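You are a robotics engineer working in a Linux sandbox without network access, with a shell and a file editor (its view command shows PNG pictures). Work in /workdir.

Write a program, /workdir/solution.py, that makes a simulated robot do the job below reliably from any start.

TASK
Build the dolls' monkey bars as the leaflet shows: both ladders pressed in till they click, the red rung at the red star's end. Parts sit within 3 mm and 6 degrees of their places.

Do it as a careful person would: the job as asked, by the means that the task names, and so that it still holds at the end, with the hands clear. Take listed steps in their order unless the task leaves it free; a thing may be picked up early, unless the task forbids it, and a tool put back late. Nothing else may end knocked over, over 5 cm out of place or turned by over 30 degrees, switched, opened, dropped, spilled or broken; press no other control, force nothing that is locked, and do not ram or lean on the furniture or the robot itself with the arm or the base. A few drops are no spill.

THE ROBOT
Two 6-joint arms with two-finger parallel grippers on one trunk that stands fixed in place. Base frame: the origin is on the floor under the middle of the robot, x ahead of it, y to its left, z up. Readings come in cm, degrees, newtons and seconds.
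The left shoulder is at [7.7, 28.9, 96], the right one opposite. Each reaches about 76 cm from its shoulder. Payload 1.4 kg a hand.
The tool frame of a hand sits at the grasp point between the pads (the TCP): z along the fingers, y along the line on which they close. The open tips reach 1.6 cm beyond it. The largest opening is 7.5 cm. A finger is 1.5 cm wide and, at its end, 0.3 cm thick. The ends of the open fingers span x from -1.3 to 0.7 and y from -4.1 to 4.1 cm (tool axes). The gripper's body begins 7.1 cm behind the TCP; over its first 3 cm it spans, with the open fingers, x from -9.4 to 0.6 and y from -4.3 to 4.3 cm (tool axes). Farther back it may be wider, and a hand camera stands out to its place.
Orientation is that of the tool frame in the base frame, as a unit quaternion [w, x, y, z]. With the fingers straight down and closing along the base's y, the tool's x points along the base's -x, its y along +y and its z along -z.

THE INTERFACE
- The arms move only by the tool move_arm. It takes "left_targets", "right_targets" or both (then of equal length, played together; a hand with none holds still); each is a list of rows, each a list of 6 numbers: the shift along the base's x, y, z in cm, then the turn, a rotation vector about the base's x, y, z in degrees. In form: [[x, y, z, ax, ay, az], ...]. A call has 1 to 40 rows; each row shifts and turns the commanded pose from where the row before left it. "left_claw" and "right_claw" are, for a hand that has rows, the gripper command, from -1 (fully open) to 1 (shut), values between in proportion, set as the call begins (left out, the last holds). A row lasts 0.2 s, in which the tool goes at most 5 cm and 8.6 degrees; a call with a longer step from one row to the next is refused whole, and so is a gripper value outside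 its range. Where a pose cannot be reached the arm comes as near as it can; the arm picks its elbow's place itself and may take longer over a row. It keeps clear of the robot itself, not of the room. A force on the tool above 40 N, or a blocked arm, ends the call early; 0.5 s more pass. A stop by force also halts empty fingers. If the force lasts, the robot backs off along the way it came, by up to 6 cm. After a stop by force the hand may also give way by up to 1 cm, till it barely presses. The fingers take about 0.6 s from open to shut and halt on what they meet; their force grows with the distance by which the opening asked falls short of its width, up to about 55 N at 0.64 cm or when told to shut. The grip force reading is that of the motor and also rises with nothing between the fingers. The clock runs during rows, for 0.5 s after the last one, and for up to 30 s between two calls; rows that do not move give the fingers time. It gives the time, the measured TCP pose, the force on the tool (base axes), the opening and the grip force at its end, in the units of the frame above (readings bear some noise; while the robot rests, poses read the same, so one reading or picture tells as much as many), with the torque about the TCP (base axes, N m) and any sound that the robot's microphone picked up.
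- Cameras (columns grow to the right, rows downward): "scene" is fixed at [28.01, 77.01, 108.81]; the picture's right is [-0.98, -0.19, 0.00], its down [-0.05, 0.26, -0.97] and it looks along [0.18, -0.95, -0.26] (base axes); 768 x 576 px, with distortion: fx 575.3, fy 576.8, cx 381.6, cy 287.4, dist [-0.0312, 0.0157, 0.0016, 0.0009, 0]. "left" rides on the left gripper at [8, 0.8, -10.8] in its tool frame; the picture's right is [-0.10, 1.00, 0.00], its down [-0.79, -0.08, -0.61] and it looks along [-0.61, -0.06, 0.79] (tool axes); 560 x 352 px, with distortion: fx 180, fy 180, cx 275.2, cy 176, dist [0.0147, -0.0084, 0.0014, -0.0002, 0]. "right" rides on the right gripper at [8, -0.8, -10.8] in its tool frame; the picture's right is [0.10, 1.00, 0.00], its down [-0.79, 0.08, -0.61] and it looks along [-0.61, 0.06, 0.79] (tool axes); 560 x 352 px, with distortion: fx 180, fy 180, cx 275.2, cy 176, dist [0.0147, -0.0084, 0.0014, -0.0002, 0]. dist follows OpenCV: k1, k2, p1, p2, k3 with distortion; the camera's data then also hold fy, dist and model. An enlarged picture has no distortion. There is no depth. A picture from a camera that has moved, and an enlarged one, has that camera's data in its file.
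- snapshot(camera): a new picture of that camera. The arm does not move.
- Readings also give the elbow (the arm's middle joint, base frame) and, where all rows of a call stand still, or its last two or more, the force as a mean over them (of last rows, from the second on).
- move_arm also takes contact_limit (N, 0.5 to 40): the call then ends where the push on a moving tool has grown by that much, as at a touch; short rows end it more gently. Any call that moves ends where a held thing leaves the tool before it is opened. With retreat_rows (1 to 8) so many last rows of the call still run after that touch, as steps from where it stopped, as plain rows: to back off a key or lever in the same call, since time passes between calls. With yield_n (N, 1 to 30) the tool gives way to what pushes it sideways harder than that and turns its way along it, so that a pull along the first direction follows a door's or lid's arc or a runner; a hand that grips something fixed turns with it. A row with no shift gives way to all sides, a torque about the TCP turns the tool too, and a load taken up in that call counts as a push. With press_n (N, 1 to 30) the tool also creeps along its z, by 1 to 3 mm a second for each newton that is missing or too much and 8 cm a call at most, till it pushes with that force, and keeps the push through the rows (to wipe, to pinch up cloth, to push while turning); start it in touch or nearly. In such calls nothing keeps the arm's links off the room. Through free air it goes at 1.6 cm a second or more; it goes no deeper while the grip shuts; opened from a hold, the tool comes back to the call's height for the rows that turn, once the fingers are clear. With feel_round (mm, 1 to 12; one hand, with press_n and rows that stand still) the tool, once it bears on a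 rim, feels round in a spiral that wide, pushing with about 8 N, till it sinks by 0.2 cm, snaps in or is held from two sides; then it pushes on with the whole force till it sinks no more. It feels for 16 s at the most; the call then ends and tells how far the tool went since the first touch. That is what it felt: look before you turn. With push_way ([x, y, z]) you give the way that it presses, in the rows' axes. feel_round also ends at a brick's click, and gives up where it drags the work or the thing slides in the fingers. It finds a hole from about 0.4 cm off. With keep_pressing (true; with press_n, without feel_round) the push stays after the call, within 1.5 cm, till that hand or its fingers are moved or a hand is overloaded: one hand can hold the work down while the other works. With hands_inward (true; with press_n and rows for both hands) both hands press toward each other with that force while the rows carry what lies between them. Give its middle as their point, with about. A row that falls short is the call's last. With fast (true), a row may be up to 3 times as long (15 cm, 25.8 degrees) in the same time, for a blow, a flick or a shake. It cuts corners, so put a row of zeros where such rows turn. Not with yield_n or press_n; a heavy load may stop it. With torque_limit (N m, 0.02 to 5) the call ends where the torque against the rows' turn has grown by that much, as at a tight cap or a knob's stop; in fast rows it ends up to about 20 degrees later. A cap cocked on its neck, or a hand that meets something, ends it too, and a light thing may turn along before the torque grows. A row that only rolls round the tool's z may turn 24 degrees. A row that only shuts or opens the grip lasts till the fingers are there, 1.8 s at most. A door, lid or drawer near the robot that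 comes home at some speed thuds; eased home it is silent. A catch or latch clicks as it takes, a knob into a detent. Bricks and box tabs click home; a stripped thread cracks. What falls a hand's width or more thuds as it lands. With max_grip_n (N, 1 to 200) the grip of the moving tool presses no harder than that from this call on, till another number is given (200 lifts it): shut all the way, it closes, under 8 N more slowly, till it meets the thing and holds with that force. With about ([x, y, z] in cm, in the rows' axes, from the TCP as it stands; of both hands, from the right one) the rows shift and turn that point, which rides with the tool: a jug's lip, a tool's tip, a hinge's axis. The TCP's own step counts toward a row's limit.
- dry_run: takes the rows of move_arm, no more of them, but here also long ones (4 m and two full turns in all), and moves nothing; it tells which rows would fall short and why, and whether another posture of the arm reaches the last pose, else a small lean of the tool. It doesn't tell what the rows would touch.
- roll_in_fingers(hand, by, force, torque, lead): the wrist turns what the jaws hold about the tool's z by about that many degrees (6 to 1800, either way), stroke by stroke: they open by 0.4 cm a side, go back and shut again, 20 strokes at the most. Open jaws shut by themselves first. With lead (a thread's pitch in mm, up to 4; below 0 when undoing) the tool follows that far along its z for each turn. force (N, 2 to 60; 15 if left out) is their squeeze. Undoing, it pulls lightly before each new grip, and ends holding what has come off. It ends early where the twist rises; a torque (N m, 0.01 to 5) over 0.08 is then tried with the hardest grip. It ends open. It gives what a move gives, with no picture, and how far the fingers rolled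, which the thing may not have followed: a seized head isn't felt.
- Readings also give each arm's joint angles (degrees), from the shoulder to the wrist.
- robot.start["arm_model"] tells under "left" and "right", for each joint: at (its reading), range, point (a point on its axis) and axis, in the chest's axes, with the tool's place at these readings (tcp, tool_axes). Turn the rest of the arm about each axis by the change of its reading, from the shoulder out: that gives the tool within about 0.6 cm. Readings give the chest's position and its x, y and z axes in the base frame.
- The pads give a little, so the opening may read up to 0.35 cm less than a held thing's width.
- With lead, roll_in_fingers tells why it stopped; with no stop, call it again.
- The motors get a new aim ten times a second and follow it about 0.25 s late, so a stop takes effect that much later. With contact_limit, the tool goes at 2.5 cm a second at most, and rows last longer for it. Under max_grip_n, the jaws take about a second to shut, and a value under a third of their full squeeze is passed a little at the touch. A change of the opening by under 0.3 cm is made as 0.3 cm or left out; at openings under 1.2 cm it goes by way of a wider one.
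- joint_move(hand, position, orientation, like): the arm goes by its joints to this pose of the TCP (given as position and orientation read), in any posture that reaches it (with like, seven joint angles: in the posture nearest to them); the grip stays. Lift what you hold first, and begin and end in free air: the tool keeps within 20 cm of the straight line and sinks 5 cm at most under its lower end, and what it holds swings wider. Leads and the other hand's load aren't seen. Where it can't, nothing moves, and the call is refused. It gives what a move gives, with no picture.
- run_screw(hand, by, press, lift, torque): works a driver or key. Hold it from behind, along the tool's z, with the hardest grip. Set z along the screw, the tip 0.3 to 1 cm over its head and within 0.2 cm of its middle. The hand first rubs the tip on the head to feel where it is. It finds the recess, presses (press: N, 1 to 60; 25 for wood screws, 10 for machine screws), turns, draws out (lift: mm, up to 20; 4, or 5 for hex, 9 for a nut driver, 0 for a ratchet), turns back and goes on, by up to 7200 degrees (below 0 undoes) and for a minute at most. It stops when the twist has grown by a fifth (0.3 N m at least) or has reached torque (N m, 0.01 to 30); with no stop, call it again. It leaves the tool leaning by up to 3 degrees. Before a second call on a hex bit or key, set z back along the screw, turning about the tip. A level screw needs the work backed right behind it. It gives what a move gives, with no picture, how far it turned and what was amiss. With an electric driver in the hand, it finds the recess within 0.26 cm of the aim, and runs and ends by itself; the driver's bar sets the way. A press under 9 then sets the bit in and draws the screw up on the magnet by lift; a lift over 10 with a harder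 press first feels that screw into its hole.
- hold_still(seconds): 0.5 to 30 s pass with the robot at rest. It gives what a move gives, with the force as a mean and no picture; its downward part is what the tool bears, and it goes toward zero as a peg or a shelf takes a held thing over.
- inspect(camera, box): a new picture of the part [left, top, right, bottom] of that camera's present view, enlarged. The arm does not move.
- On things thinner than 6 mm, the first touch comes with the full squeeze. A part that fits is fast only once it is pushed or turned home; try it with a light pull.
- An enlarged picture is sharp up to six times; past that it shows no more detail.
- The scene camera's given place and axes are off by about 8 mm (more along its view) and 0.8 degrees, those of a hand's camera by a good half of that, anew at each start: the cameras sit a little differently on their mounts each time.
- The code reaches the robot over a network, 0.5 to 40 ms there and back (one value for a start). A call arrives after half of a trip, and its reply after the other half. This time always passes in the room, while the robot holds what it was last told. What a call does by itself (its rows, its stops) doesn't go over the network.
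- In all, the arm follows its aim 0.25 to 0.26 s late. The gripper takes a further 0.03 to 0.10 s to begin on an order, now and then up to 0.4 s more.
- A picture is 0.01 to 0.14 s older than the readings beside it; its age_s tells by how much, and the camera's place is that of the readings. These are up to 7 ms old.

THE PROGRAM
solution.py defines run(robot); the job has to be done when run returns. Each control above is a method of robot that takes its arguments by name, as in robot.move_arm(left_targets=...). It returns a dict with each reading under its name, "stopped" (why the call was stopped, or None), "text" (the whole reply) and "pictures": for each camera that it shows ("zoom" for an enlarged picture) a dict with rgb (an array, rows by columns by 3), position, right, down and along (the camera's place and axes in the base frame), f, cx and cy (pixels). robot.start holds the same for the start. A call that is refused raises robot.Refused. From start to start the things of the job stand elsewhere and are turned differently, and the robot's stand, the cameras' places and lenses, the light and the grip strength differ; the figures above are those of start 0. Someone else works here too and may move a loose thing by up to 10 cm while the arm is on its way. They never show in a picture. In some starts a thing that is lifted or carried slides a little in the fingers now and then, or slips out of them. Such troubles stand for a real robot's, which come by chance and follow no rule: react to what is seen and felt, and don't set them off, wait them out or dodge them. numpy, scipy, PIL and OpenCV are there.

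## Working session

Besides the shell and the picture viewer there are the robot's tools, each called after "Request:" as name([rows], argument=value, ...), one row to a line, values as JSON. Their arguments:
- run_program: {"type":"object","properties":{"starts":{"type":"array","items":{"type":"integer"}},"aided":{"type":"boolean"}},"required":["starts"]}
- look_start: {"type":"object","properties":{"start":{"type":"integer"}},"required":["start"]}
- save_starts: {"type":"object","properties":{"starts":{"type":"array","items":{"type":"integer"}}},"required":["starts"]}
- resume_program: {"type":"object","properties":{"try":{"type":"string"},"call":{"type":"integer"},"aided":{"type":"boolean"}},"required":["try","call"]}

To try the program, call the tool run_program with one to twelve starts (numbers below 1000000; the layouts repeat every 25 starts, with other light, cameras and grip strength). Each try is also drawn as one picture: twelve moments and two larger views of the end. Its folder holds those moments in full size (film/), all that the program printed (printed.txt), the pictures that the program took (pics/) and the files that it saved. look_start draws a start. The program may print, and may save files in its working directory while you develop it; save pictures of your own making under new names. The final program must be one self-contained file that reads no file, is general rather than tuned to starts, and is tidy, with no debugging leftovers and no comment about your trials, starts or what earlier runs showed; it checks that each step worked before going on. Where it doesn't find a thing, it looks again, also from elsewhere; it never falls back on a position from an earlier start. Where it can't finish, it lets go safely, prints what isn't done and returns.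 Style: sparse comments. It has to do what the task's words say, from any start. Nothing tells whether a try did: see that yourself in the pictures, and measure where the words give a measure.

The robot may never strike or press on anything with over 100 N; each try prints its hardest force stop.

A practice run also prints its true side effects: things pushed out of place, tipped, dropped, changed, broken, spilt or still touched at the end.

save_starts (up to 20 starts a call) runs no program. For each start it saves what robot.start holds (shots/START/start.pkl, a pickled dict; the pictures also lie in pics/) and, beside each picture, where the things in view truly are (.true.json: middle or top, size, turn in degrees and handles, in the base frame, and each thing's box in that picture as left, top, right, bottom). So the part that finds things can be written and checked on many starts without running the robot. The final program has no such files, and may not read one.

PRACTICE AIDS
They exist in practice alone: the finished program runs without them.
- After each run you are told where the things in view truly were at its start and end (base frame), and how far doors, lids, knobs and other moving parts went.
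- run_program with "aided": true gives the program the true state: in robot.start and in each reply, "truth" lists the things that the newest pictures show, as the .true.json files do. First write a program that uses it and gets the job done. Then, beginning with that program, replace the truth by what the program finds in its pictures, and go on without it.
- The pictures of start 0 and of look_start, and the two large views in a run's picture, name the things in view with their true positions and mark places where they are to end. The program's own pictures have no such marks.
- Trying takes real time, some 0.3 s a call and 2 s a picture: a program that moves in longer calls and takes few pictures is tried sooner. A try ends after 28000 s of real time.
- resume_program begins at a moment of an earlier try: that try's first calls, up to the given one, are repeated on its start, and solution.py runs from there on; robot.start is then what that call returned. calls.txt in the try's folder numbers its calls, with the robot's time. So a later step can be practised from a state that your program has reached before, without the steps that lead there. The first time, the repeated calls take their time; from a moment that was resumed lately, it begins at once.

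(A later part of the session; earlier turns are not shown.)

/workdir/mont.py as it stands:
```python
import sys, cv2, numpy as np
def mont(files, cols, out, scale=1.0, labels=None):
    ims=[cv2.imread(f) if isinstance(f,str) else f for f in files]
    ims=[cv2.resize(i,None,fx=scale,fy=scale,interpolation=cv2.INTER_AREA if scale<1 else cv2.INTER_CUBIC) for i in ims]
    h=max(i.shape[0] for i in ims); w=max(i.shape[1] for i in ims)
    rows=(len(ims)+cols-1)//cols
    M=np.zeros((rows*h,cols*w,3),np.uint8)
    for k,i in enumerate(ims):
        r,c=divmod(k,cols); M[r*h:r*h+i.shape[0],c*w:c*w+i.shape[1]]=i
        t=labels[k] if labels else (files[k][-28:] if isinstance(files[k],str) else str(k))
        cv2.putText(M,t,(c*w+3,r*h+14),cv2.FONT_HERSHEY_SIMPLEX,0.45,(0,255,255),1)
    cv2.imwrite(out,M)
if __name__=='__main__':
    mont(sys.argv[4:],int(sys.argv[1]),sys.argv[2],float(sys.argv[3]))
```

```bash
cd /workdir && cat src/e_plan.py src/f_find.py src/g_parts.py
```

```text
# ---------------------------------------------------------------- keeping clear

class Obstacles:
    """Oriented boxes, each given as a pose with low and high corners."""

    def __init__(self, boxes):
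        self.R = np.hstack([T[:3, :3] for T, _ in boxes])
        self.centres = np.array([T[:3, 3] @ T[:3, :3] + np.mean(box, 0) for T, box in boxes])
        self.halves = np.array([np.ptp(box, axis=0) / 2 for _, box in boxes])

    def room(self, balls):
        """The least distance that the balls keep, beyond the room they need."""
        d = np.abs((balls[:, :3] @ self.R).reshape(len(balls), -1, 3) - self.centres) - self.halves
        distance = np.linalg.norm(np.maximum(d, 0), axis=-1) + np.minimum(d.max(-1), 0)
        return (distance.min(1) - balls[:, 3] - balls[:, 4]).min()


def room_between(a, b):
    a, b = a[a[:, 3] > 0.6], b[b[:, 3] > 0.6]
    return (np.linalg.norm(a[:, None, :3] - b[:, :3], axis=-1) - a[:, None, 3] - b[:, 3]).min() - 3


def hidden(eye, points, balls):
    sight = points - eye
    along = np.clip((balls[:, :3] - eye) @ sight.T / np.sum(sight ** 2, 1), 0, 1)
    miss = np.linalg.norm(eye + along[..., None] * sight - balls[:, None, :3], axis=-1)
    return (miss < balls[:, 3:4] + 0.3).any(0)


def visible(arm, q, points, balls, opening=None):
    """Which points the arm's camera has in its picture from posture q, past its own hand and these balls."""
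    camera = arm.kin.forward(q) @ arm.mount
    c = apply(inv(camera), points)
    framed = (np.abs(c[:, 0]) < 1.4 * c[:, 2]) & (np.abs(c[:, 1]) < 0.9 * c[:, 2])
    return framed & ~hidden(camera[:3, 3], points, np.vstack([arm.balls(q, opening)[:-6], balls]))


def route(arm, goal, room):
    """A joint path along which room(q) stays ample, or None."""
    start, rng = arm.q, np.random.default_rng(0)
    ends = (room(start), room(goal))
    length = np.array([1, 0.9, 0.7, 0.45, 0.35, 0.25])

    def needed(q):
        return min(1.5, *(r - 0.3 + 0.15 * np.linalg.norm((q - e) * length) for r, e in zip(ends, (start, goal))))

    def free(a, b):
        between = np.linspace(a, b, int(np.linalg.norm((b - a) * length) / 1.5) + 2)[1:-1]
        return all(room(q) > needed(q) for q in rng.permutation(between))

    if free(start, goal):
        return [goal]
    nodes = [start, goal]
    for end, up, back in itertools.product((start, goal), (0, 4, 9, 15, 22), (0, 6, 14)):
        T = arm.kin.forward(end)
        nodes.append(arm.posture(moved(T, up * EZ - back * unit((T[:3, 3] - arm.kin.root[:3, 3]) * [1, 1, 0]))))
    nodes = [q for q in nodes if q is not None]
    for _ in range(80):
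        a, b = rng.choice(nodes, 2)
        nodes.append(a + (b - a) * rng.random() + rng.normal(size=6) * 12)
    nodes = nodes[:2] + [q for q in nodes[2:] if arm.slack(q) > 4 and room(q) > needed(q)]
    queue, done = [(0.0, 0.0, [0])], set()
    while queue:
        _, cost, path = heapq.heappop(queue)
        if path[-1] in done or len(path) > 1 and not free(nodes[path[-2]], nodes[path[-1]]):
            continue
        if path[-1] == 1:
            return [nodes[k] for k in path[1:]]
        done.add(path[-1])
        for k in set(range(len(nodes))) - done:
            total = cost + 5 + np.linalg.norm((nodes[k] - nodes[path[-1]]) * length)
            heapq.heappush(queue, (total + np.linalg.norm((goal - nodes[k]) * length), total, path + [k]))
    return None


# ---------------------------------------------------------------- finding things and calibrating

CELL = 0.3
GRID = np.stack(np.meshgrid(np.arange(18, 82, CELL), np.arange(-58, 48, CELL), indexing='ij'), -1)


def plan_view(views, colour, levels):
    """For each cell of the table, how well the pictures agree on the colour at these heights."""
    total, count = 0.0, 0
    for view in views:
        image = view.rgb.min(-1) if colour == 'white' else likeness(view.rgb, colour).astype(np.float32)
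        for z in levels:
            uv, depth = view.project(np.dstack([GRID, np.full(GRID.shape[:2], z)]))
            shown = view.shows(uv, depth)
            total, count = total + shown * view.sample(uv, image), count + shown
    return (total / np.maximum(count, 1)).astype(np.float32)


def sightings(shape, rest, views, count):
    """The likeliest places and turns on the table of a shape that rests in this attitude and height."""
    points = apply(rest, shape.points)
    low, high = points[:, 2].min(), points[:, 2].max()
    plan = plan_view(views, shape.colour, np.linspace(low, high, 3 + int(high - low) // 4)[1:-1])
    half = int(np.linalg.norm(points[:, :2], axis=1).max() / CELL) + 7
    yaws, scores = np.arange(0, 180, 5.0), []
    for yaw in yaws:
        cells = np.round((apply(turn(z=yaw), points)[:, 1::-1] / CELL + half) * 8).astype(np.int32)
        inside = np.zeros((2 * half + 1,) * 2, np.uint8)
        for piece in shape.pieces:
            cv2.fillConvexPoly(inside, cv2.convexHull(cells[piece]), 1, shift=3)
        distance = ndimage.distance_transform_edt(1 - inside)
        across = np.tensordot(rot([0, 0, yaw])[:2, 1], np.indices(inside.shape) - half, 1)
        rims = [(distance > 2) & (distance < 6) & (across * side > 0) for side in (-1, 1)]
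        scores.append(np.min([cv2.filter2D(plan, -1, np.float32(inside / inside.sum() - rim / rim.sum()))
                              for rim in rims], 0))
    best, turns = np.max(scores, 0), yaws[np.argmax(scores, 0)]
    peaks = np.argwhere((best == ndimage.maximum_filter(best, 9)) & (best > 0.06))
    peaks = sorted(map(tuple, peaks), key=lambda cell: -best[cell])[:count]
    return [shift(*GRID[cell]) @ turn(z=turns[cell]) for cell in peaks]


def try_place(shape, T, views, screens):
    body = Body(shape, T, play((1, 1, 0.4), (4, 4, 6)))
    for view in views:
        view.camera.T = view.camera.anchor
    fit([body], views, (1.2, 0.7, 0.4, 0.1), screens)
    return body


def hunt(body, views, screens):
    """The best fit of a body from many starts around its anchor, with the cameras left where they are."""
    centre, best = pose(body.shape.middle), body
    views = [copy.copy(view) for view in views]
    for view in views:
        view.camera = Body(None, view.camera.T)
    steps = [sign * axis for axis in np.eye(3) for sign in (-1, 1)]
    seeds = [pose(1.3 * step) for step in steps] + [turn(*(size * step)) for size in (10, 24) for step in steps]
    seeds += [pose(1.3 * step) @ turn(y=by) for step in steps for by in (-10, 10)] + [shift(x) for x in (-3.4, 3.4)]
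    for seed in seeds:
        tried = Body(body.shape, body.anchor @ centre @ seed @ inv(centre), play(1, 8))
        fit([tried], views, (1.2, 0.6, 0.3, 0.1), screens)
        if tried.seen(best.share):
            best = tried
        if best.seen(0.8):
            break
    return best


def fit_base(view, guess):
    body = Body(BASE, guess, play(3, 5))
    view.camera.freedom = FIXED
    fit([body], [view], (2.5, 1.5, 0.8, 0.4, 0.1))
    return body


def spot_base(view):
    rest = shift(z=BASE_TOP)
    found = [fit_base(view, spot @ turn(z=half) @ rest) for spot in sightings(BASE, rest, [view], 2) for half in (0, 180)]
    return max((body for body in found if body.seen(0.6, 60)), key=lambda body: body.count, default=None)


def fit_fingertips(arm):
    """Where the camera sits on the hand, as its pictures of the fingers tell."""
    known, anchor = play(0.8, 0.45), arm.T @ arm.mount
    seeds = [anchor @ shift(z=along) for along in (0, -0.8, 0.8, -1.6, 1.6)]
    for opening in (FULL_OPENING, 3.0):
        arm.grip(opening)
        fingers = Body(fingertip_shape(arm.opening), arm.T)
        view = arm.picture(arm.camera(), apply(arm.T, fingers.shape.points), 1.5)
        view.cover[:], cameras = 1e3, []
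        for seed in seeds:
            view.camera = Body(None, seed, known)
            view.camera.anchor = anchor
            fit([fingers], [view], (0.8, 0.5, 0.25, 0.1))
            cameras.append(view.camera)
        best = max(cameras, key=lambda camera: camera.share)
        if not best.seen(0.55, 80):
            return None
        known, anchor, seeds = best.known, best.T, [best.T]
    return inv(arm.T) @ anchor


def calibrate(arms, mounts, glimpses):
    """Sets the arms' joint offsets, camera mounts and feet so that all glimpses of the base agree; returns its pose."""
    tips = np.array([[0, -2, 0.5], [0, 2, 0.5]])
    usual = np.r_[1.5, 1.5, 1.5, 1.5, 2.5, 3.5, np.repeat([0.7, 0.45, 0.4, 0.6], 3)]

    def unpack(x):
        return shift(x[0], x[1], BASE_TOP) @ turn(z=x[2]), [
            (arm, offsets, moved(arm.mount, on_hand), Kinematics(moved(arm.drive.root, on_stand)))
            for arm, (offsets, on_hand, on_stand) in zip(arms, x[3:].reshape(2, 3, 6))]

    def misfit(x):
        (base, models), terms = unpack(x), [x[3:] / np.tile(usual, 2)]
        for arm, offsets, mount, kin in models:
            if mounts[arm] is not None:
                terms.append((apply(mount @ inv(mounts[arm]), tips) - tips).ravel() / 0.015)
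            terms += [gap(base, kin.forward(motors + offsets) @ mount @ seen) / np.repeat([0.07, 0.12], 3)
                      for owner, motors, seen in glimpses if owner is arm]
        return np.concatenate(terms)

    arm, motors, seen = glimpses[0]
    first = arm.kin.forward(motors) @ arm.mount @ seen
    x = least_squares(misfit, np.r_[first[:2, 3], heading(first[:3, 0]), np.zeros(36)], ftol=1e-4).x
    base, models = unpack(least_squares(misfit, x, loss='soft_l1', f_scale=2, ftol=1e-4).x)
    for arm, offsets, mount, kin in models:
        arm.offsets, arm.mount, arm.kin = offsets, mount, kin
    return base


# ---------------------------------------------------------------- the parts, their places and how to hold them

TIP_CORNER = np.array([0.6, 0, 1.55])
HALF_TURNS = (np.eye(4), turn(z=180))
CUBE = np.array(list(itertools.product((-1, 1), repeat=3)))


class Grasp:
    """A tool pose in a part's frame, the way (tool axes) off the part, the width held and the opening around it."""

    def __init__(self, T, away, width, opening, cost=0.0):
        self.T, self.away, self.width, self.opening, self.cost = T, np.asarray(away), width, opening, cost

    def clear(self, tool, more=0.0):
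        return tool @ pose(self.away + unit(self.away) * more)


def pinch(frame, lean, depth, top, *jaws):
    """Grasp that closes along a frame's y, the fingertips at this depth under its origin; top is the part's."""
    R = reaching((0, 0, 0), 0, lean)[:3, :3]
    corner = np.array([0.55 * math.sin(math.radians(lean)) - 0.6 * math.cos(math.radians(lean)), 0, -depth])
    return Grasp(frame @ pose(corner - R @ TIP_CORNER, R), R[2] * (depth + top + 0.45), *jaws)


def along(p, x):
    """Pose with this x and its z as nearly up as can be."""
    y = unit(np.cross(EZ, x))
    return pose(p, np.column_stack([x, y, np.cross(x, y)]))


def nearest(poses, T):
    return min(poses, key=lambda other: apart(other, T)[1])


class Part(Body):
    """A part of the kit: T is None while it is lost, and place is set while it sits in the build.

    Each kind gives: rests, the attitudes in which it may lie; keys, the points that go in first; entry, how far they
    go in; leeway, how well they have to be lined up; force, the hardest push it may need; details, what to enlarge.
    """
    twins, details, clicks = HALF_TURNS, (), False

    def __init__(self, name, shape):
        super().__init__(shape, None)
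        self.name, self.place, self.holder = name, None, None

    def middle(self):
        return apply(self.T, self.shape.middle)

    def matched(self, T):
        """The one of the poses alike to T that is turned as the part is."""
        return nearest([T @ half for half in HALF_TURNS], self.T)

    def misfit(self, T):
        """How far the part's keys and middle are from where they would be at pose T."""
        points = np.vstack([self.keys, self.shape.middle])
        return apply(self.T, points) - apply(self.matched(T), points)


class Ladder(Part):
    flat = shift(z=TABLE + 0.6) @ turn(x=90) @ shift(z=-PEG_TOP / 2)
    rests = [[shift(z=TABLE + 0.7), shift(z=TABLE)], [flat, turn(z=180) @ flat]]
    balls = np.array([(x, 0, z, 1.1, 0.3) for x in (-2.7, 0, 2.7) for z in np.linspace(1.1, 15, 8)])
    keys, details = np.array([[-2.4, 0, 0], [2.4, 0, 0]]), [CUBE * (3, 1.2, 1.5) + (0, 0, 1.5)]
    entry, leeway, force, clicks = 1.0, 0.05, 27, True

    def grasps(self, T):
        if T[2, 2] > 0.7:
            for half, z, lean in itertools.product(HALF_TURNS, BARS[2:], (55, 62, 70, 77)):
                tool = half @ reaching((-0.8, 0, z + 0.1), 0, lean)
                yield Grasp(tool, (0, 0, -5.6), 1.2, 3.4, abs(lean - 70) / 40 + (z - BARS[2]) / 10)
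            return
        face = turn(x=-90 * np.sign(T[2, 1]))
        for half, lean, z in itertools.product(HALF_TURNS, (0, 15, 30, 40, 48), BARS[2:4]):
            yield pinch(shift(z=z) @ face @ half, lean, 0.4, 0.6, 0.7, 2.2)
            for x in (-3, 3) if lean < 20 else ():
                yield pinch(shift(x, 0, z + 1.4) @ face @ turn(z=90) @ half, lean, 0.4, 0.6, 1.3, 3.0, 0.5)

    def stopovers(self):
        """Attitudes to let go in on the table, each with the one it comes to rest in."""
        rests = self.rests[0][1:] if self.T[2, 2] > 0.7 else self.rests[1] + [T @ turn(z=180) for T in self.rests[1]]
        return [(raised(rest, 0.05), rest) for rest in rests]


class Rail(Part):
    rests = [[shift(z=TABLE + RAIL_HALF) @ turn(x=roll) for roll in (0, 180, 90, -90)]]
    balls = np.array([(x, 0, 0, 0.9, 0.3) for x in np.linspace(-SPAN, SPAN, 13)])
    keys, details = np.array([[-SPAN, 0, -RAIL_HALF], [SPAN, 0, -RAIL_HALF]]), [CUBE * 2.5 + (x, 0, 1) for x in (-SPAN, SPAN)]
    entry, leeway, force = PEG_TOP - SHOULDER, 0.07, 6

    @staticmethod
    def roll(T):
        return 90 * round(math.degrees(math.atan2(T[2, 1], T[2, 2])) / 90)

    def grasps(self, T):
        roll = self.roll(T)
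        for half, lean, x in itertools.product(HALF_TURNS, (0, 15, 28, 36, 40, 44, 48, 51), (-5.1, -1.7, 1.7, 5.1)):
            frame, cost = shift(x) @ turn(x=-roll) @ half, abs(x) / 8
            if roll == 0 and lean > 20:
                yield pinch(frame @ turn(z=90), lean, -NOTCH_FLOOR - 0.1, RAIL_HALF, 2.6, 2.97, cost)
            yield pinch(frame, lean, 0.5, RAIL_HALF, *((1.8, 2.8) if roll % 180 else (1.2, 2.4)), cost + 0.3)

    def stopovers(self):
        """A rail that lies wrong is let go aslant, so that it tips over by a quarter turn."""
        roll, upright = self.roll(self.T), self.rests[0][0]
        tipped = [(raised(upright @ turn(x=roll + 55 * way), 1.0), upright @ turn(x=roll + 90 * way))
                  for way in (-1, 1) if abs((roll + 90 * way + 180) % 360 - 180) < abs(roll)]
        return tipped + [(raised(upright @ turn(x=roll), 0.15), upright @ turn(x=roll))]


class Rung(Part):
    rests = [[shift(z=TABLE + 1.6)], [shift(z=TABLE + 0.61)], [shift(z=BASE_TOP + 0.61)]]
    twins = [half @ turn(x=spin) for half in HALF_TURNS for spin in (0, -12, 12, -24, 24, -34, 34)]
    balls = np.array([(x, 0, 0, 0.61, 0.3) for x in np.linspace(-3.9, 3.9, 7)])
    keys = np.array([[-PEG_X, 0, 0], [PEG_X, 0, 0]])
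    entry, leeway, force = RAIL_HALF - NOTCH_FLOOR, 0.1, 3

    def grasps(self, T):
        for half, lean in itertools.product(HALF_TURNS, (0, 15, 28, 36, 42, 47, 51)):
            frame = inv(T) @ along(T[:3, 3], T[:3, 0]) @ half
            yield pinch(frame, lean, 0.6 if T[2, 3] > TABLE + 1.2 else 0.42, 0.61, 1.2, 2.5)

    def matched(self, T):
        T = nearest([T @ half for half in HALF_TURNS], along(self.T[:3, 3], self.T[:3, 0]))
        return T @ turn(x=rotvec(inv(T) @ self.T)[0])

    def stopovers(self):
        return [(raised(self.rests[1][0], 0.1), self.rests[1][0])]


class Place:
    """A place in the build, given in the base's frame, with the places that carry it."""

    def __init__(self, name, base, local, supports=()):
        self.name, self.base, self.local, self.supports, self.part = name, base, local, supports, None

    def pose(self):
        """Where a part belongs here, as its supports stand."""
        if not self.supports or not all(place.part for place in self.supports):
            return self.base.T @ self.local
        a, b = (apply(nearest([place.part.T @ half for half in HALF_TURNS], self.base.T @ place.local),
                      apply(inv(place.local), self.local[:3, 3]) * [1, 0, 1]) for place in self.supports)
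        return along((a + b) / 2, unit(b - a))


def places_on(base):
    """The leaflet's steps in order."""
    ladders = [Place('ladder', base, shift(0, y, SEAT)) for y in (-SPAN, SPAN)]
    height = SEAT + SHOULDER + RAIL_HALF
    rails = [Place('rail', base, shift(x, 0, height) @ turn(z=90), ladders) for x in (PEG_X, -PEG_X)]
    rungs = [Place(f'{colour} rung', base, shift(0, (2 - k) * NOTCH_PITCH, height + NOTCH_FLOOR + NECK), rails[::-1])
             for k, colour in enumerate(RUNG_ORDER)]
    return ladders + rails + rungs
```

```bash
cd /workdir && cat src/h_world.py src/i_choose.py
```

```text
# ---------------------------------------------------------------- the table and what is on it

PARKED = (27, 36, 101)
SURVEY = (((27, 22, 100), -10, 0), ((36, 19, 100), -20, 25), ((39, 29, 100), 15, 25))
BASE_VIEWS = (((-24, 27, 26), -20), ((-16, 20, 31), 20), ((-23, 11, 29), 25), ((-25, 2, 27), -15), ((-31, 8, 24), 0))
LOOKOUTS = (((34, 16, 101), -15, 20), ((38, 29, 100), 10, 25), ((26, 18, 100), -20, 0), ((50, 17, 106), -15, 30))
LOW_VIEWS = (((-31, 12, 12), 0), ((-29, 2, 15), 15))
HOLDERS = {Ladder: [((-3.5, -6, 0), (3.5, 6, 1.8))],
           Rung: [((-3.75, -10.75, 0), (3.75, 10.75, 0.5))] + [((x - 0.4, -10, 0), (x + 0.4, 10, 2)) for x in (-PEG_X, PEG_X)]}


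def footing(T):
    return shift(*T[:2, 3], TABLE) @ turn(z=heading(T[:3, 0]))


class Holder:
    """The stand that some parts come in; it is known only by them."""

    def __init__(self, parts):
        self.boxes = HOLDERS[type(parts[0])]
        self.T = footing(pose(np.mean([part.T[:3, 3] for part in parts], 0), parts[0].T[:3, :3]))
        self.seats = {part: inv(self.T) @ footing(part.T) for part in parts}
        for part in parts:
            part.holder = self

    @staticmethod
    def bears(part):
        return type(part) in HOLDERS and abs(part.T[2, 3] - part.rests[0][0][2, 3]) < 0.45 and part.T[2, 2] > 0.9

    def follow(self, part):
        self.T = nearest([footing(part.T) @ half @ inv(self.seats[part]) for half in HALF_TURNS], self.T)


class World:
    def __init__(self, rig):
        self.rig, self.base, self.leaflet = rig, None, None
        self.holders, self.places, self.unsure, self.last_seen = [], [], {}, {}
        self.parts = ([Ladder('ladder', LADDER) for _ in range(2)] + [Rail('rail', RAIL) for _ in range(2)]
                      + [Rung(f'{colour} rung', rung_shape(colour)) for colour in RUNG_ORDER])

    def known(self):
        return [part for part in self.parts if part.T is not None]

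    def furniture(self):
        """The table, the robot's stand, and the leaflet, the other kit and the window around the base."""
        boxes = [((-50, -150, 0), (150, 150, TABLE)), ((-30, -45, 0), (17.5, 45, 87))]
        if self.leaflet is None:
            boxes += [((40, -150, 0), (150, 150, 91.5)), ((66, -150, 0), (150, 150, 104))]
        boxes = [(np.eye(4), box) for box in boxes]
        if self.base is not None:
            around = [((26, -90, -1), (60, 90, 90)), ((-13, 44, -1), (60, 90, 11)), ((-90, -90, -1), (60, -54, 9)),
                      ((-90, -90, -1), (60, -63, 90))]
            boxes += [(pose(self.base.T[:3, 3]), box) for box in around]
            boxes += [(self.base.T, box) for box in BASE.boxes]
        if self.leaflet is not None:
            boxes.append((self.leaflet, ((0, -32, 0), (10, 16, 30))))
        return boxes

    def boxes(self, without=()):
        boxes = self.furniture() + [(holder.T, box) for holder in self.holders for box in holder.boxes]
        return boxes + list(self.unsure.values()) + [(part.T, part.shape.bounds) for part in self.known() if part not in without]

    def obstacles(self, without=(), more=()):
        return Obstacles(self.boxes(without) + list(more))

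    def lose(self, part):
        """Forgets where a part is, and the others in its holder; the arms keep off where they may now be."""
        for lost in [other for other in self.known() if other is part or part.holder and other.holder is part.holder]:
            if lost.holder:
                self.unsure[lost] = (footing(lost.T), ((-12, -12, 0), (12, 12, lost.shape.bounds[1, 2] + 2)))
            if lost.place:
                lost.place.part = None
            self.last_seen[lost], lost.T, lost.place = lost.T, None, None

    def room(self, arm):
        """A test of how much room a posture leaves this arm and its load."""
        obstacles, other = self.obstacles([arm.load]), self.rig.other(arm).laden()

        def room(q):
            balls = arm.laden(q)
            return min(obstacles.room(balls[5:]), room_between(balls, other))

        return room

    def move(self, arm, q, first=True):
        """Takes an arm to a posture; with the right of way, the other arm makes room if it has to."""
        other = self.rig.other(arm)
        if q is None:
            raise Setback('a pose is out of reach')
        path = route(arm, q, self.room(arm)) if room_between(arm.laden(q), other.laden()) > (3 if first else 0) else None
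        if path is None and first:
            self.park(other)
            path = route(arm, q, self.room(arm))
        if path is None:
            raise Setback('no free way for the arm')
        arm.travel(path)

    def park(self, arm):
        self.move(arm, arm.posture(reaching(np.multiply(PARKED, (1, arm.side, 1)), 0, 10)), False)

    def glimpse(self, arm, T, shots, glimpses):
        """Takes a wide picture from this pose, and a close one of the base where it shows."""
        q = arm.posture(T)
        if q is None or self.room(arm)(q) < 0:
            return
        self.move(arm, q)
        wide = arm.picture(arm.camera())
        shots.append((arm, arm.motors, wide))
        base = self.base and fit_base(wide, self.base.T)
        if not base or not base.seen(0.6, 60):
            base = spot_base(wide)
        if base:
            base = fit_base(arm.picture(wide.camera, apply(base.T, BASE.corners)), base.T)
        if base and base.seen(0.7, 200):
            glimpses.append((arm, arm.motors, inv(wide.camera.T) @ base.T))
            self.base = self.base or Body(BASE, shift(*base.T[:2, 3], BASE_TOP) @ turn(z=heading(base.T[:3, 0])))

    def circle_base(self, arm, eyes, shots, glimpses):
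        for (x, y, z), roll in eyes if self.base else ():
            middle = self.base.T[:3, 3]
            self.glimpse(arm, arm.looking(middle + (x, y * arm.side, z), middle, roll * arm.side), shots, glimpses)

    def survey(self):
        """Finds the base, calibrates both arms against it, and finds the parts."""
        arms, shots, glimpses, mounts = self.rig.arms, [], [], {}
        for arm in sorted(arms, key=lambda arm: abs(arm.T[1, 3])):
            self.park(arm)
        for arm in arms:
            for bearing in (0, -25, 20):
                self.move(arm, arm.posture(reaching((45, 28 * arm.side, 105), bearing * arm.side, 72)))
                mounts[arm] = fit_fingertips(arm)
                if mounts[arm] is not None:
                    break
            arm.grip(0.3)
            for (x, y, z), bearing, lean in SURVEY:
                self.glimpse(arm, reaching((x, y * arm.side, z), bearing * arm.side, lean), shots, glimpses)
            self.circle_base(arm, BASE_VIEWS, shots, glimpses)
            self.park(arm)
        if any(sum(owner is arm for owner, _, _ in glimpses) < 3 for arm in arms):
            raise Setback('the base was not found')
        self.base = Body(BASE, calibrate(arms, mounts, glimpses))
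        for arm, motors, view in shots:
            view.camera = Body(None, arm.kin.forward(motors + arm.offsets) @ arm.mount, CAMERA_PLAY)
        self.find([view for _, _, view in shots])
        self.note_fixtures()
        for arm in arms:
            self.circle_base(arm, LOW_VIEWS, shots, glimpses)
            self.park(arm)
        self.base = Body(BASE, calibrate(arms, mounts, glimpses))
        self.places = places_on(self.base)

    def note_fixtures(self):
        """The holders stand under their parts, and the leaflet behind the base and all that lies there."""
        for kind in HOLDERS:
            held = [part for part in self.known() if type(part) is kind and Holder.bears(part)]
            if held:
                self.holders.append(Holder(held))
        x, y = self.base.T[:2, 3]
        corners = np.vstack([[x + 5.5, y, 0]] + [apply(part.T, part.shape.corners) for part in self.known()])
        self.leaflet = shift(corners[np.abs(corners[:, 1] - y + 8) < 24, 0].max() + 1.5, y, TABLE) @ turn(y=20)

    def close_views(self, points):
        """Enlarged pictures of these points by the cameras that have them in view."""
        return [arm.picture(arm.camera(), points, 1.5) for arm in self.rig.arms
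                if visible(arm, arm.q, points, self.rig.other(arm).balls()).mean() > 0.7]

    def locate(self, part, views):
        """Tries the likeliest spots of the wide views in enlarged pictures."""
        others = [self.base] + self.known()
        taken = [other.middle() for other in self.known() if other.shape is part.shape]

        def fresh(T):
            return all(np.linalg.norm(apply(T, part.shape.middle) - p) > 1.1 for p in taken)

        def candidates():
            if part in self.last_seen:
                yield [self.last_seen[part]]
            spots = [sightings(part.shape, attitudes[0], views, 6) for attitudes in part.rests]
            for rank in range(6):
                for attitudes, found in zip(part.rests, spots):
                    yield from ([spot @ rest for rest in attitudes] for spot in found[rank:rank + 1])

        best = None
        for poses in candidates():
            close = self.close_views(apply(poses[0], part.shape.corners)) if fresh(poses[0]) else None
            for T in poses if close else ():
                body = try_place(part.shape, T, close, others)
                print('   try', part.name, body.T[:3, 3], round(heading(body.T[:3, 0])), round(angle(body.T[:3, 2], EZ)), len(close), round(body.share, 2), body.count)
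                if fresh(body.T) and body.seen(best.share + 0.02 if best else 0.58, 60):
                    best = body
                if best and best.share > 0.88:
                    break
            if best and best.share > 0.72:
                break
        if best:
            part.T = best.T
            self.unsure.pop(part, None)
            if part.holder and Holder.bears(part):
                part.holder.follow(part)
            else:
                part.holder = None

    def find(self, views=()):
        """Looks for the lost parts from one pair of lookouts after another."""
        views = list(views)
        for (x, y, z), bearing, lean in LOOKOUTS:
            for arm in self.rig.arms:
                q = arm.posture(reaching((x, y * arm.side, z), bearing * arm.side, lean))
                if self.room(arm)(q) > 0:
                    self.move(arm, q)
            views += [arm.picture(arm.camera()) for arm in self.rig.arms]
            for part in self.parts:
                if part.T is None:
                    self.locate(part, views)
            if len(self.known()) == len(self.parts):
                break
        self.unsure.clear()

    def look(self, arm, part, spots, both=False):
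        """Fits a part and the build in new pictures of some spots; tells whether the part was seen."""
        cameras = {viewer: viewer.camera() for viewer in (arm, self.rig.other(arm))[:1 + both]}
        views = [viewer.picture(camera, points) for viewer, camera in cameras.items() for points in spots
                 if visible(viewer, viewer.q, points, self.rig.other(viewer).balls()).mean() > 0.2]
        built = [other for other in self.known() if other.place and other is not part and both]
        for other in built:
            other.anchor, other.freedom = other.matched(other.place.pose()), play(0.06, 0.4) if other.clicks else play(0.12, 1)
        part.T = part.anchor = arm.T @ arm.hold if part is arm.load else part.T
        part.freedom = play(0.6, 4) if part is arm.load or both else play((0.7, 0.7, 0.3), (2, 2, 4))
        bodies = [part] + built + [self.base] * both
        before, screens = {body: body.T for body in bodies}, [b for b in [self.base] + self.known() if b not in bodies]
        fit(bodies, views, (0.8, 0.4, 0.2, 0.1), screens)
        if views and not part.seen(0.68):
            part.T = part.anchor = hunt(part, views, bodies[1:] + screens).T
            fit(bodies, views, (0.4, 0.2, 0.1), screens)
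        for body in bodies:
            body.T = body.T if body.seen(0.55) else before[body]
        arm.drift = cameras[arm].anchor @ inv(cameras[arm].T) if cameras[arm].seen(0.5) else np.eye(4)
        if part is arm.load and part.seen(0.55):
            arm.hold = inv(arm.T) @ arm.drift @ part.T
        self.views = views
        return part.seen(0.55)

    def watch(self, worker, points, postures):
        """Brings the other hand's camera to where it sees these points from the side."""
        arm, target = self.rig.other(worker), points.mean(0)
        busy = np.vstack([worker.balls(q) for q in postures])
        room, side = self.room(arm), target - (worker.T @ worker.mount)[:3, 3]
        screens = [body for body in self.known() if body is not worker.load]

        def merit(q):
            if q is None or room(q) < 1 or room_between(arm.balls(q), busy) < 3.5:
                return -BARRED
            eye, shown = (arm.kin.forward(q) @ arm.mount)[:3, 3], visible(arm, q, points, busy)
            for body in screens:
                shown &= ~blocked(apply(inv(body.T), eye), apply(inv(body.T), points), body.shape.boxes)
            return 2 * shown.mean() + ramp(angle(target - eye, side), 0, 70) - np.linalg.norm(target - eye) / 50

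        options = [arm.posture(arm.looking(target + rot([0, 0, around * arm.side]) @ rot([0, -up, 0]) @ EX * far, target))
                   for around in (90, 105, 120, 140, 160) for up in (12, 24, 38) for far in (22, 29)]
        best = max(options, key=merit)
        path = route(arm, best, room) if merit(best) > max(merit(arm.q) + 0.2, -1) else None
        if path:
            arm.travel(path)


# ---------------------------------------------------------------- choosing a hand and a grasp

HOVER, LIFT, AWKWARD, BARRED = 2.5, 3.5, 3.5, 1e3
SPOTS = [shift(x, y) @ turn(z=yaw) for x in (33, 38, 43) for y in range(-24, 25, 6) for yaw in range(0, 180, 15)]
Transfer = collections.namedtuple('Transfer', 'cost part arm grasp goal twin place')


def strain(arm, poses, opening, obstacles):
    """How awkward these tool poses are for an arm; BARRED where one is out of reach or blocked."""
    postures = [arm.posture(T, 5) for T in poses]
    if any(q is None for q in postures):
        return BARRED
    room = min(obstacles.room(arm.balls(q, opening)[5:]) for q in postures)
    slack = min(arm.slack(q) for q in postures)
    return BARRED if room < 0 else 2 * ramp(room, 0.6, 0) ** 2 + 3 * ramp(slack, 35, 5) ** 2


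def handling(arm, grasp, T, obstacles, rise=LIFT):
    """The strain of taking or leaving a part at pose T."""
    tool = T @ grasp.T
    return strain(arm, (tool, grasp.clear(tool, HOVER), raised(tool, rise)), grasp.opening, obstacles)


def holds(arms, part, T):
    """All ways (cost, arm, grasp) to hold a part that lies at pose T."""
    itself = Obstacles([(np.eye(4), part.shape.bounds)])
    return [(grasp.cost, arm, grasp) for grasp in part.grasps(T) if itself.room(placed(grasp.T, PALM)) > 0 for arm in arms]


def pickups(ways, T, obstacles):
    ways = [(cost + handling(arm, grasp, T, obstacles), arm, grasp) for cost, arm, grasp in ways]
    return [way for way in ways if way[0] < BARRED]


def cheapest(transfers):
    return min((t for t in transfers if t and t.cost < BARRED), key=lambda t: t.cost, default=None)


def deliver(part, ways, goal, obstacles, place=None):
    """The cheapest transfer of a part, held in one of these ways, to a goal; or None."""
    best, rise = None, part.entry + HOVER if place else LIFT
    for cost, arm, grasp in sorted(ways, key=lambda way: way[0]):
        for twin in part.twins if best is None or cost < best.cost else ():
            total = cost + handling(arm, grasp, goal @ twin, obstacles, rise) + (1 - twin[2, 2]) * 8
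            best = cheapest([best, Transfer(total, part, arm, grasp, goal, twin, place)])
    return best


def stopover(world, part, ways, place, ahead=()):
    """The cheapest transfer to a free spot of the table from which the part can go on to its place; or None."""
    now, then = world.obstacles([part]), world.obstacles([part], ahead)
    things, options = Obstacles(world.boxes([part])[1:] + list(ahead)), []
    for rank, (release, rest) in enumerate(part.stopovers() if ways else ()):
        onward = [deliver(part, [way], place.pose(), then, place) for way in holds(world.rig.arms, part, rest)]
        onward = sorted((t[:1] + t[2:4] for t in onward if t), key=lambda way: way[0])[:12]
        for spot in SPOTS:
            T = spot @ rest
            if things.room(placed(T, part.balls)) > 2:
                aimless = 20 + 4 * rank + np.linalg.norm(spot[:2, 3] - (38, 0)) / 5
                options.append((min([aimless] + [way[0] for way in pickups(onward, T, then)]), spot @ release))
    best = None
    for later, goal in sorted(options, key=lambda option: option[0]):
        if best and later + 0.5 > best.cost:
            break
        best = cheapest([best, deliver(part, [(cost + later, arm, grasp) for cost, arm, grasp in ways], goal, now)])
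    return best


def plan(world, part, place, ahead=()):
    """The next transfer that brings a part toward its place, with these boxes standing by then; or None."""
    ways, then = holds(world.rig.arms, part, part.T), world.obstacles([part], ahead)
    direct = deliver(part, pickups(ways, part.T, then), place.pose(), then, place)
    if direct and direct.cost < AWKWARD:
        return direct
    detour = stopover(world, part, pickups(ways, part.T, world.obstacles([part])), place, ahead)
    return cheapest([direct, detour and detour._replace(cost=detour.cost + AWKWARD / 2)])
```

```bash
cd /workdir && cat src/j_job.py exp/dev.py lib.py t_plan.py
```

```text
# ---------------------------------------------------------------- the job

FLEX, NEAR, SEATED = 0.04, 0.3, 0.28
PUSHES = (3, 6, 9, 12, 15, 18, 21, 23, 25, 27)
TRIES = 8


class Job:
    def __init__(self, robot):
        self.rig = Rig(robot)
        self.world = World(self.rig)
        self.setbacks = collections.Counter()

    def build(self):
        world = self.world
        while True:
            place = next((place for place in world.places if place.part is None), None)
            if self.setbacks[place] >= TRIES:
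                return
            try:
                if not world.places:
                    world.survey()
                elif place:
                    self.advance(place)
                elif self.inspect():
                    return
            except Setback as setback:
                print(f'{place.name if place else "looking"}: {setback}')
                self.setbacks[place] += 1
                self.back_off()

    def advance(self, place):
        """Makes the next transfer toward filling a place."""
        world = self.world
        for arm in self.rig.arms:
            if arm.load:
                return self.put_away(arm)
        if len(world.known()) < len(world.parts):
            world.find()
        transfer = self.clear_the_way(place) or cheapest(
            plan(world, part, place) for part in world.known() if part.name == place.name and not part.place)
        if transfer is None:
            for part in world.known():
                if part.name == place.name and not part.place:
                    world.lose(part)
            raise Setback('none was found within reach')
        self.note(transfer)
        self.pick(transfer)
        if transfer.place:
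            self.mount(transfer)
        else:
            self.setbacks[place] += 0.5
            self.set_down(transfer)

    def clear_the_way(self, place):
        """A transfer that fetches a rail from where the ladders would shut it in; or None."""
        world = self.world
        if place.name != 'ladder' or self.setbacks[place] > 2:
            return None
        ladders, rails = world.places[:2], world.places[2:4]
        ahead = [(step.pose(), LADDER.bounds) for step in ladders]
        for part in world.known():
            if isinstance(part, Rail) and part.T[0, 3] > world.base.T[0, 3]:
                transfer = plan(world, part, rails[0], ahead)
                if transfer and not transfer.place:
                    return transfer
        return None

    def sight(self, arm, part, grasp):
        """Looks at a loose part; returns the tool pose that takes it."""
        expected = part.T
        found = self.world.look(arm, part, [apply(part.T, part.shape.corners)])
        self.log('sight', arm, part, gap(expected, part.T))
        if not found:
            self.world.lose(part)
            raise Setback(f'the {part.name} is no longer where it was')
        if np.abs(part.misfit(expected)).max() > 1.5:
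            self.world.lose(part)
            raise Setback(f'the {part.name} has been moved')
        return arm.drift @ part.T @ grasp.T

    def pick(self, transfer):
        world, (part, arm, grasp) = self.world, transfer[1:4]
        arm.grip(grasp.opening)
        world.move(arm, arm.posture(grasp.clear(part.T @ grasp.T, HOVER)))
        arm.grasp, tips = grasp, np.array([[0, -1, 1], [0, 1, 1]])
        tool = self.sight(arm, part, grasp)
        arm.line(grasp.clear(tool))
        tool = self.sight(arm, part, grasp)
        arm.settle(grasp.clear(tool), tips, (0.08, 0.15, 1.0))
        arm.line(tool)
        arm.settle(tool, tips, (0.12, 0.12, 1.5), 3)
        arm.grip(0)
        print('   closed', arm.opening, gap(tool, arm.T))
        if abs(arm.opening - grasp.width + 0.12) > 0.35:
            raise Setback(f'the fingers missed the {part.name}')
        arm.load, arm.hold, start = part, inv(arm.T) @ tool @ inv(grasp.T), arm.T
        for height in (1.2, LIFT):
            arm.line(raised(start, height))
        part.holder = None
        before = arm.hold
        found = world.look(arm, part, [apply(arm.T @ arm.hold, part.shape.corners)])
        self.log('lifted', arm, part, gap(before, arm.hold))

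    def aim(self, transfer):
        """Looks at the held part and its place with both cameras; returns the tool pose that seats it."""
        _, part, arm, _, _, twin, place = transfer
        goal, before = place.pose(), arm.hold
        whole = np.vstack([apply(T, part.shape.corners) for T in (goal, arm.T @ arm.hold)])
        found = self.world.look(arm, part, [apply(goal, points) for points in part.details] + [whole], True)
        self.log('aim', arm, part, gap(before, arm.hold), place)
        if not found:
            raise Setback(f'the held {part.name} was not seen')
        return arm.drift @ place.pose() @ twin @ inv(arm.hold)

    def line_up(self, transfer, bias):
        """Brings the held part to just above its place; returns the tool pose that seats it."""
        part, arm = transfer.part, transfer.arm
        for _ in range(5):
            tool = moved(self.aim(transfer), bias)
            keys = apply(arm.hold, part.keys)
            off = apply(arm.T, keys) - apply(raised(tool, part.entry), keys)
            close = off[:, 2].max() < 1.6 and np.abs(off[:, :2]).max() < 0.7
            there = off[:, 2].max() < NEAR + 0.3 and np.abs(off[:, :2]).max() < 0.25
            if not there:
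                arm.line(raised(tool, part.entry + (NEAR if close else 1.0)))
            if close:
                print('   settle', arm.settle(raised(tool, part.entry + NEAR), keys, (part.leeway, 0.15, 1.0)))
            if there:
                return tool
        raise Setback(f'the {part.name} could not be lined up')

    def insert(self, transfer, tool, on_rim):
        """Lowers the part and presses it home; on the rim of its place it is pressed with on_rim at most."""
        part, arm = transfer.part, transfer.arm
        lag, trim, force = arm.lag.copy(), np.zeros(6), 0
        for height in np.linspace(part.entry, 0, round(part.entry / 0.6) + 1)[1:]:
            arm.line(raised(tool, height))
            print('   down', round(height, 2), gap(tool, arm.T), arm.force)
        for harder in PUSHES:
            height = arm.T[2, 3] - tool[2, 3] + FLEX * force
            home = self.rig.clicked if part.clicks else height < 0.2
            if home or harder > min(part.force, on_rim if height > part.entry - 0.35 else math.inf):
                break
            force = harder
            arm.push(tool, apply(arm.hold, part.keys.mean(0)), force, trim)
            print('   push', force, gap(tool, arm.T), arm.force, self.rig.clicked)
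            trim += 0.6 * gap(arm.T, tool) * [1, 1, 0, 1, 1, 1]
        if force:
            arm.push(tool, np.zeros(3), 0, np.zeros(6))
        arm.lag = lag

    def mount(self, transfer):
        world, (_, part, arm, grasp, _, twin, place) = self.world, transfer
        tool = place.pose() @ twin @ inv(arm.hold)
        world.move(arm, arm.posture(raised(tool, part.entry + HOVER)))
        ends = np.vstack([apply(place.pose(), part.keys + [0, 0, part.entry + up]) for up in (0.2, 1.5)])
        world.watch(arm, ends, [arm.q, arm.posture(tool), arm.posture(grasp.clear(tool, HOVER))])
        bias, self.rig.clicked = np.zeros(3), False
        for attempt in range(6):
            self.insert(transfer, self.line_up(transfer, bias), 9 if attempt < 3 else part.force)
            tool = self.aim(transfer)
            off = part.misfit(place.pose())
            if off[:, 2].max() < SEATED and (self.rig.clicked or not part.clicks):
                break
            arm.line(raised(tool, part.entry + NEAR))
            if part.clicks and arm.T[2, 3] - tool[2, 3] < 0.5 and off[:, 2].max() < SEATED:
                arm.push(tool, np.zeros(3), 0, np.zeros(6))
                break
            bias = np.clip(bias - 0.6 * off[:2].mean(0) * [1, 1, 0], -0.1, 0.1)
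        else:
            raise Setback(f'the {part.name} would not go in')
        self.release(arm)
        if not self.check(arm, part, place):
            raise Setback(f'the {part.name} does not sit in its place')

    def release(self, arm):
        grasp, tool, arm.load = arm.grasp, arm.T, None
        arm.grip(grasp.opening)
        arm.line(grasp.clear(tool))
        arm.line(grasp.clear(tool, HOVER))
        arm.grasp = None

    def check(self, arm, part, place):
        """Looks whether a part sits in a place, and notes it."""
        found = self.world.look(arm, part, [apply(part.T, part.shape.corners)], True)
        self.log('check', arm, part, part.misfit(place.pose()).ravel(), place)
        seated = found and np.linalg.norm(part.misfit(place.pose()), axis=1).max() < SEATED
        part.place, place.part = (place, part) if seated else (None, None)
        if not found:
            self.world.lose(part)
        return seated

    def set_down(self, transfer):
        world, (_, part, arm, _, goal, twin, _) = self.world, transfer
        world.move(arm, arm.posture(raised(goal @ twin @ inv(arm.hold), LIFT)))
        world.look(arm, part, [apply(arm.T @ arm.hold, part.shape.corners)])
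        tool = goal @ twin @ inv(arm.hold)
        arm.line(raised(tool, 0.6))
        arm.settle(raised(tool, 0.6), apply(arm.hold, part.keys), (0.4, 0.15, 1.0), 3)
        arm.line(tool)
        part.T = arm.T @ arm.hold
        self.release(arm)
        if not world.look(arm, part, [apply(part.T, part.shape.corners)]) or part.T[2, 2] < 0.95:
            world.lose(part)
        self.log('set down', arm, part, [])

    def put_away(self, arm):
        """Sets a part that is still in the hand down where it can be taken anew."""
        part, grasp = arm.load, copy.copy(arm.grasp)
        self.world.look(arm, part, [apply(arm.T @ arm.hold, part.shape.corners)])
        grasp.T = inv(arm.hold)
        place = next(place for place in self.world.places[::-1] if place.name == part.name)
        transfer = stopover(self.world, part, [(0, arm, grasp)], place)
        if transfer is None:
            raise Setback(f'no free spot for the {part.name}')
        self.set_down(transfer)

    def back_off(self):
        """After a setback: lifts what is still held, or takes an empty hand off the part."""
        for arm in self.rig.arms:
            try:
                if arm.load and arm.opening < arm.grasp.width - 0.5:
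                    arm.load.T, arm.load.holder = arm.T @ arm.hold, None
                    self.world.lose(arm.load)
                    arm.load = arm.grasp = None
                if arm.load:
                    arm.line(raised(arm.T, arm.load.entry + 1))
                elif arm.grasp:
                    self.release(arm)
            except Setback:
                arm.grasp = arm.grasp if arm.load else None

    def inspect(self):
        """Checks the finished build from both sides."""
        world, middle = self.world, apply(self.world.base.T, (0, 0, 11))
        for arm in self.rig.arms:
            world.move(arm, arm.posture(arm.looking(middle + (-19, 19 * arm.side, 17), middle)))
        if all([self.check(self.rig.arms[0], place.part, place) for place in world.places]):
            return True
        raise Setback('a part has left its place')

    def finish(self):
        for arm in self.rig.arms:
            try:
                self.world.park(arm)
            except Setback as setback:
                print(f'the {arm.hand} arm is not parked: {setback}')
        missing = [place.name for place in self.world.places if place.part is None]
        print('Not done: ' + ', '.join(missing or ['everything']) if missing or not self.world.places else 'Done.')

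    def log(self, *what):
        pass

    def note(self, *what):
        pass


def run(robot):
    job = Job(robot)
    job.build()
    job.finish()


import pickle,time,traceback
np.set_printoptions(precision=2,suppress=True,linewidth=190)
def draw(view,bodies):
    im=np.ascontiguousarray((view.rgb[...,::-1]*255).astype('u1'))
    for b in bodies:
        s=contour(b,view,[o for o in bodies if o is not b],4.)
        if len(s)<3: continue
        e=Edges(b,view,s,.1);at=view.project(apply(b.T,e.local))[0]
        for a,h in zip(at,e.hits()): cv2.circle(im,tuple(np.round(a*8).astype(int)),6,(0,255,0) if h else (0,0,255),-1,cv2.LINE_AA,3)
    return im
N=[0]
def log(self,what,arm,part,d,place=None):
    N[0]+=1;W=self.world;bodies=[W.base]+W.known()
    print(f'  {N[0]} {what} {part.name} s{part.share:.2f}/{part.count} d',d,*(['off',part.misfit(place.pose())[:2].ravel()] if what=='aim' else []),'cams',*[f'{c.share:.2f}/{c.count}' for c in {v.camera:v for v in W.views}])
    pickle.dump(dict(views=[dict(pic=dict(rgb=cv2.imencode('.jpg',(v.rgb*255).round().astype('u1'),[1,97])[1],f=v.f,cx=v.centre[0],cy=v.centre[1]),T=v.camera.T,anchor=v.camera.anchor,cover=cv2.imencode('.png',np.minimum(v.cover*4,255).astype('u1'))[1]) for v in W.views],bodies=[(getattr(b,'name','base'),b.T) for b in bodies]),open(f'look{N[0]:03d}.pkl','wb'))
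Job.log=log
def note(self,t):
    print(f'== t{self.rig.robot.t:.0f} c{self.rig.robot.n}',t.part.name,t.arm.hand,'cost',round(t.cost,1),t.grasp.T[:3,3],'lean',round(angle(t.grasp.T[:3,2],-t.part.T[2,:3])),'w',t.grasp.width,'spin',round(angle(t.twin[:3,2],EZ)),'from',t.part.middle(),'' if t.place else ('stopover',t.goal[:3,3],round(heading(t.goal[:3,0]))))
Job.note=note
class Spy:
    def __init__(s,r): s.r,s.start,s.n,s.t,s.Refused=r,r.start,0,0,r.Refused
    def inspect(s,**k): s.n+=1;return s.r.inspect(**k)
    def move_arm(s,**k):
        r=s.r.move_arm(**k);s.n+=1;s.t=r['t']
        odd=[l for l in r['text'].split('\n') if not l.startswith(('t:','left','right','chest'))]
        if r['stopped'] or odd: print('   !!',s.n,odd)
        return r
import builtins
LOG=[]
def print(*a,**k):
    line=' '.join(map(str,a));open('log.txt','a').write(line+'\n')
    if not line.startswith((' ','==')): LOG.append(line[:160] if 'Traceback' not in line else line[-600:])
def run(robot):
    t=time.time();job=Job(Spy(robot))
    try: job.build();job.finish()
    except Exception: print(traceback.format_exc())
    print('time',round(time.time()-t))
    builtins.print('\n'.join(LOG)[-900:])
import glob,pickle,time,sys
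for f in sorted(glob.glob('/workdir/src/[a-z]_*.py')): exec(compile(open(f).read(),f,'exec'))
from mont import mont
np.set_printoptions(precision=2,suppress=True,linewidth=190)
class FakeRobot:
    def __init__(s,n=0): s.start=pickle.load(open(f'/workdir/shots/{n}/start.pkl','rb'))
def load_survey(f):
    d=pickle.load(open(f,'rb'));V=[]
    for v in d['views']:
        w=View(v['pic'],Body(None,v['T'],CAMERA_PLAY));w.cover=v['cover'].astype('f4');V.append(w)
    return d,V
def draw(view,bodies,scale=1,screens=()):
    im=np.ascontiguousarray((view.rgb[...,::-1]*255).astype('u1'))
    im=cv2.resize(im,None,fx=scale,fy=scale,interpolation=cv2.INTER_CUBIC)
    for b in bodies:
        s=contour(b,view,[o for o in (*bodies,*screens) if o is not b],4.)
        if len(s)<3: continue
        e=Edges(b,view,s,.1);at=view.project(apply(b.T,e.local))[0]
        for a,h in zip(at,e.hits()): cv2.circle(im,tuple(np.round(((a+.5)*scale-.5)*8).astype(int)),6,(0,255,0) if h else (0,0,255),-1,cv2.LINE_AA,3)
    return im
def mkviews(L,freedom=None,key='T'):
    cams={};V=[]
    for v in L:
        if v['pic']['rgb'].ndim<3:
            v['pic']['rgb']=cv2.imdecode(v['pic']['rgb'],1);x=cv2.imdecode(v['cover'],0)/4.;x[x>63]=1e3;v['cover']=x
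        c=cams.setdefault(v[key].tobytes(),Body(None,v[key],CAMERA_PLAY if freedom is None else freedom))
        w=View(v['pic'],c);w.cover=v['cover'].astype('f4');V.append(w)
    return V
def refit(make,P,free,scenes,rounds=(0.4,0.25,0.15,0.1,0.1,0.1)):
    "scenes: list of (bodies to reshape, other bodies, views)"
    P=dict(P)
    for reach in rounds:
        sh=make(**P);ds=[make(**{**P,k:P[k]+.01}) for k in free];n=len(free);H=np.eye(n)/.3**2;g=np.zeros(n)
        for bodies,others,views in scenes:
            for b in bodies: b.shape=sh
            allb=bodies+others;fit(allb,views,(reach,))
            nodes=allb+list(dict.fromkeys(v.camera for v in views));N=6*len(nodes)+n;I=np.zeros((N,N));p=np.zeros(N)
            sl={x:np.arange(6*k,6*k+6)+n for k,x in enumerate(nodes)}
            for x,at in sl.items(): I[np.ix_(at,at)]=x.freedom;p[at]=x.freedom@gap(x.T,x.anchor)
            for b in allb:
              for v in views:
                s=contour(b,v,[o for o in allb if o is not b],4.)
                if len(s)<3: continue
                e=Edges(b,v,s,reach);w=max(e.reach*.4,e.grain);off,wt,J=e.residuals(w)
                Js=np.array([(J[:,:3]*((d.between(s)-e.local)@b.T[:3,:3].T)).sum(1)/.01 for d in ds]).T if b in bodies else np.zeros((len(s),n))
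                car=np.vstack([lever(b.T[:3,3]-v.camera.T[:3,3]),np.eye(6)[3:]]);A=np.hstack([Js,J,-J@car]);at=np.r_[np.arange(n),sl[b],sl[v.camera]]
                wt=wt/(1.5*w)**2;I[np.ix_(at,at)]+=A.T@(A*wt[:,None]);p[at]+=A.T@(off*wt)
            K=I[:n,n:]@np.linalg.inv(I[n:,n:]);H+=I[:n,:n]-K@I[n:,:n];g+=p[:n]-K@p[n:]
        st=np.linalg.solve(H,g)
        for k,x in zip(free,st): P[k]+=x
        print(reach,' '.join(f'{k}={P[k]:.3f}' for k in free),'share',np.array([b.share for s in scenes for b in s[0]]))
    print('sd',np.sqrt(np.diag(np.linalg.inv(H))).round(3).tolist())
    return P
def load_look(f):
    d=pickle.load(open(f,'rb'));V=mkviews(d['views'])
    B=[]
    for n,T in d['bodies']:
        b=Body({'base':BASE,'ladder':LADDER,'rail':RAIL}.get(n) or rung_shape(n.split()[0]),T,FIXED if n=='base' else play(.3,2));b.name=n;B.append(b)
    return B,V

def show_looks(run,ns,cols=3,out='v/a.png',which=None):
    ims,L=[],[]
    for n in ns:
        B,V=load_look(f'/workdir/runs/{run}/look{n:03d}.pkl')
        for k,v in enumerate(V):
            if which is None or k in which: ims.append(draw(v,B));L.append(f'{n}.{k}')
    mont(ims,cols,out,labels=L)
exec(open('lib.py').read())
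from layouts import truth,BASEXY
def setup(n):
    rig=Rig(FakeRobot(n));W=World(rig);W.base=Body(BASE,shift(*BASEXY[n],BASE_TOP));W.places=places_on(W.base)
    for t in truth(n):
        name={'end ladder':'ladder','notched rail':'rail'}.get(t['name'],t['name'])
        p=next((p for p in W.parts if p.name==name and p.T is None),None)
        if p: p.T=shift(*t['centre'][:2],{'ladder':74.7}.get(name,t['centre'][2]))@turn(z=t['yaw']+(0 if name=='rail' else 90))
    for k in(Ladder,Rung): W.holders.append(Holder([p for p in W.known() if type(p) is k]))
    b=W.base.T[:3,3];far=[apply(p.T,p.shape.corners) for p in W.known()];far=np.vstack(far);far=far[abs(far[:,1]-b[1]+8)<24]
    W.leaflet=shift(max(b[0]+7,far[:,0].max()+1.5),b[1],TABLE)@turn(y=20)
    return rig,W
def descr(t):
    if t is None: return 'NONE'
    z=t.grasp.T[:3,2]
    return f"{t.arm.hand[0]}{t.cost:.1f} l{angle(z,-EZ):.0f}"+('w' if t.part.name=='rail' and t.grasp.width<2 else '')+(f"s{angle(t.twin[:3,2],EZ):.0f}" if t.twin[2,2]<.99 else '')+(f"z{t.grasp.T[2,3]:.0f}" if t.part.name=='ladder' else '')+('' if t.place else f' VIA {t.part.name} {t.goal[:2,3]} {heading(t.goal[:3,0]):.0f}')
if __name__=='__main__':
  for n in map(int,sys.argv[1:]) if sys.argv[1:] else range(25):
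    rig,W=setup(n);out=[];t0=time.time();job=Job(rig.robot);job.rig,job.world=rig,W
    for pl in W.places:
      for k in range(4):
        t=job.clear_the_way(pl) or cheapest(plan(W,p,pl) for p in W.known() if p.name==pl.name and not p.place);out.append(descr(t))
        if t is None: break
        t.part.T=t.goal
        if t.place: t.part.place=pl;pl.part=t.part;break
    print(n,round(time.time()-t0),'|'.join(out))
```

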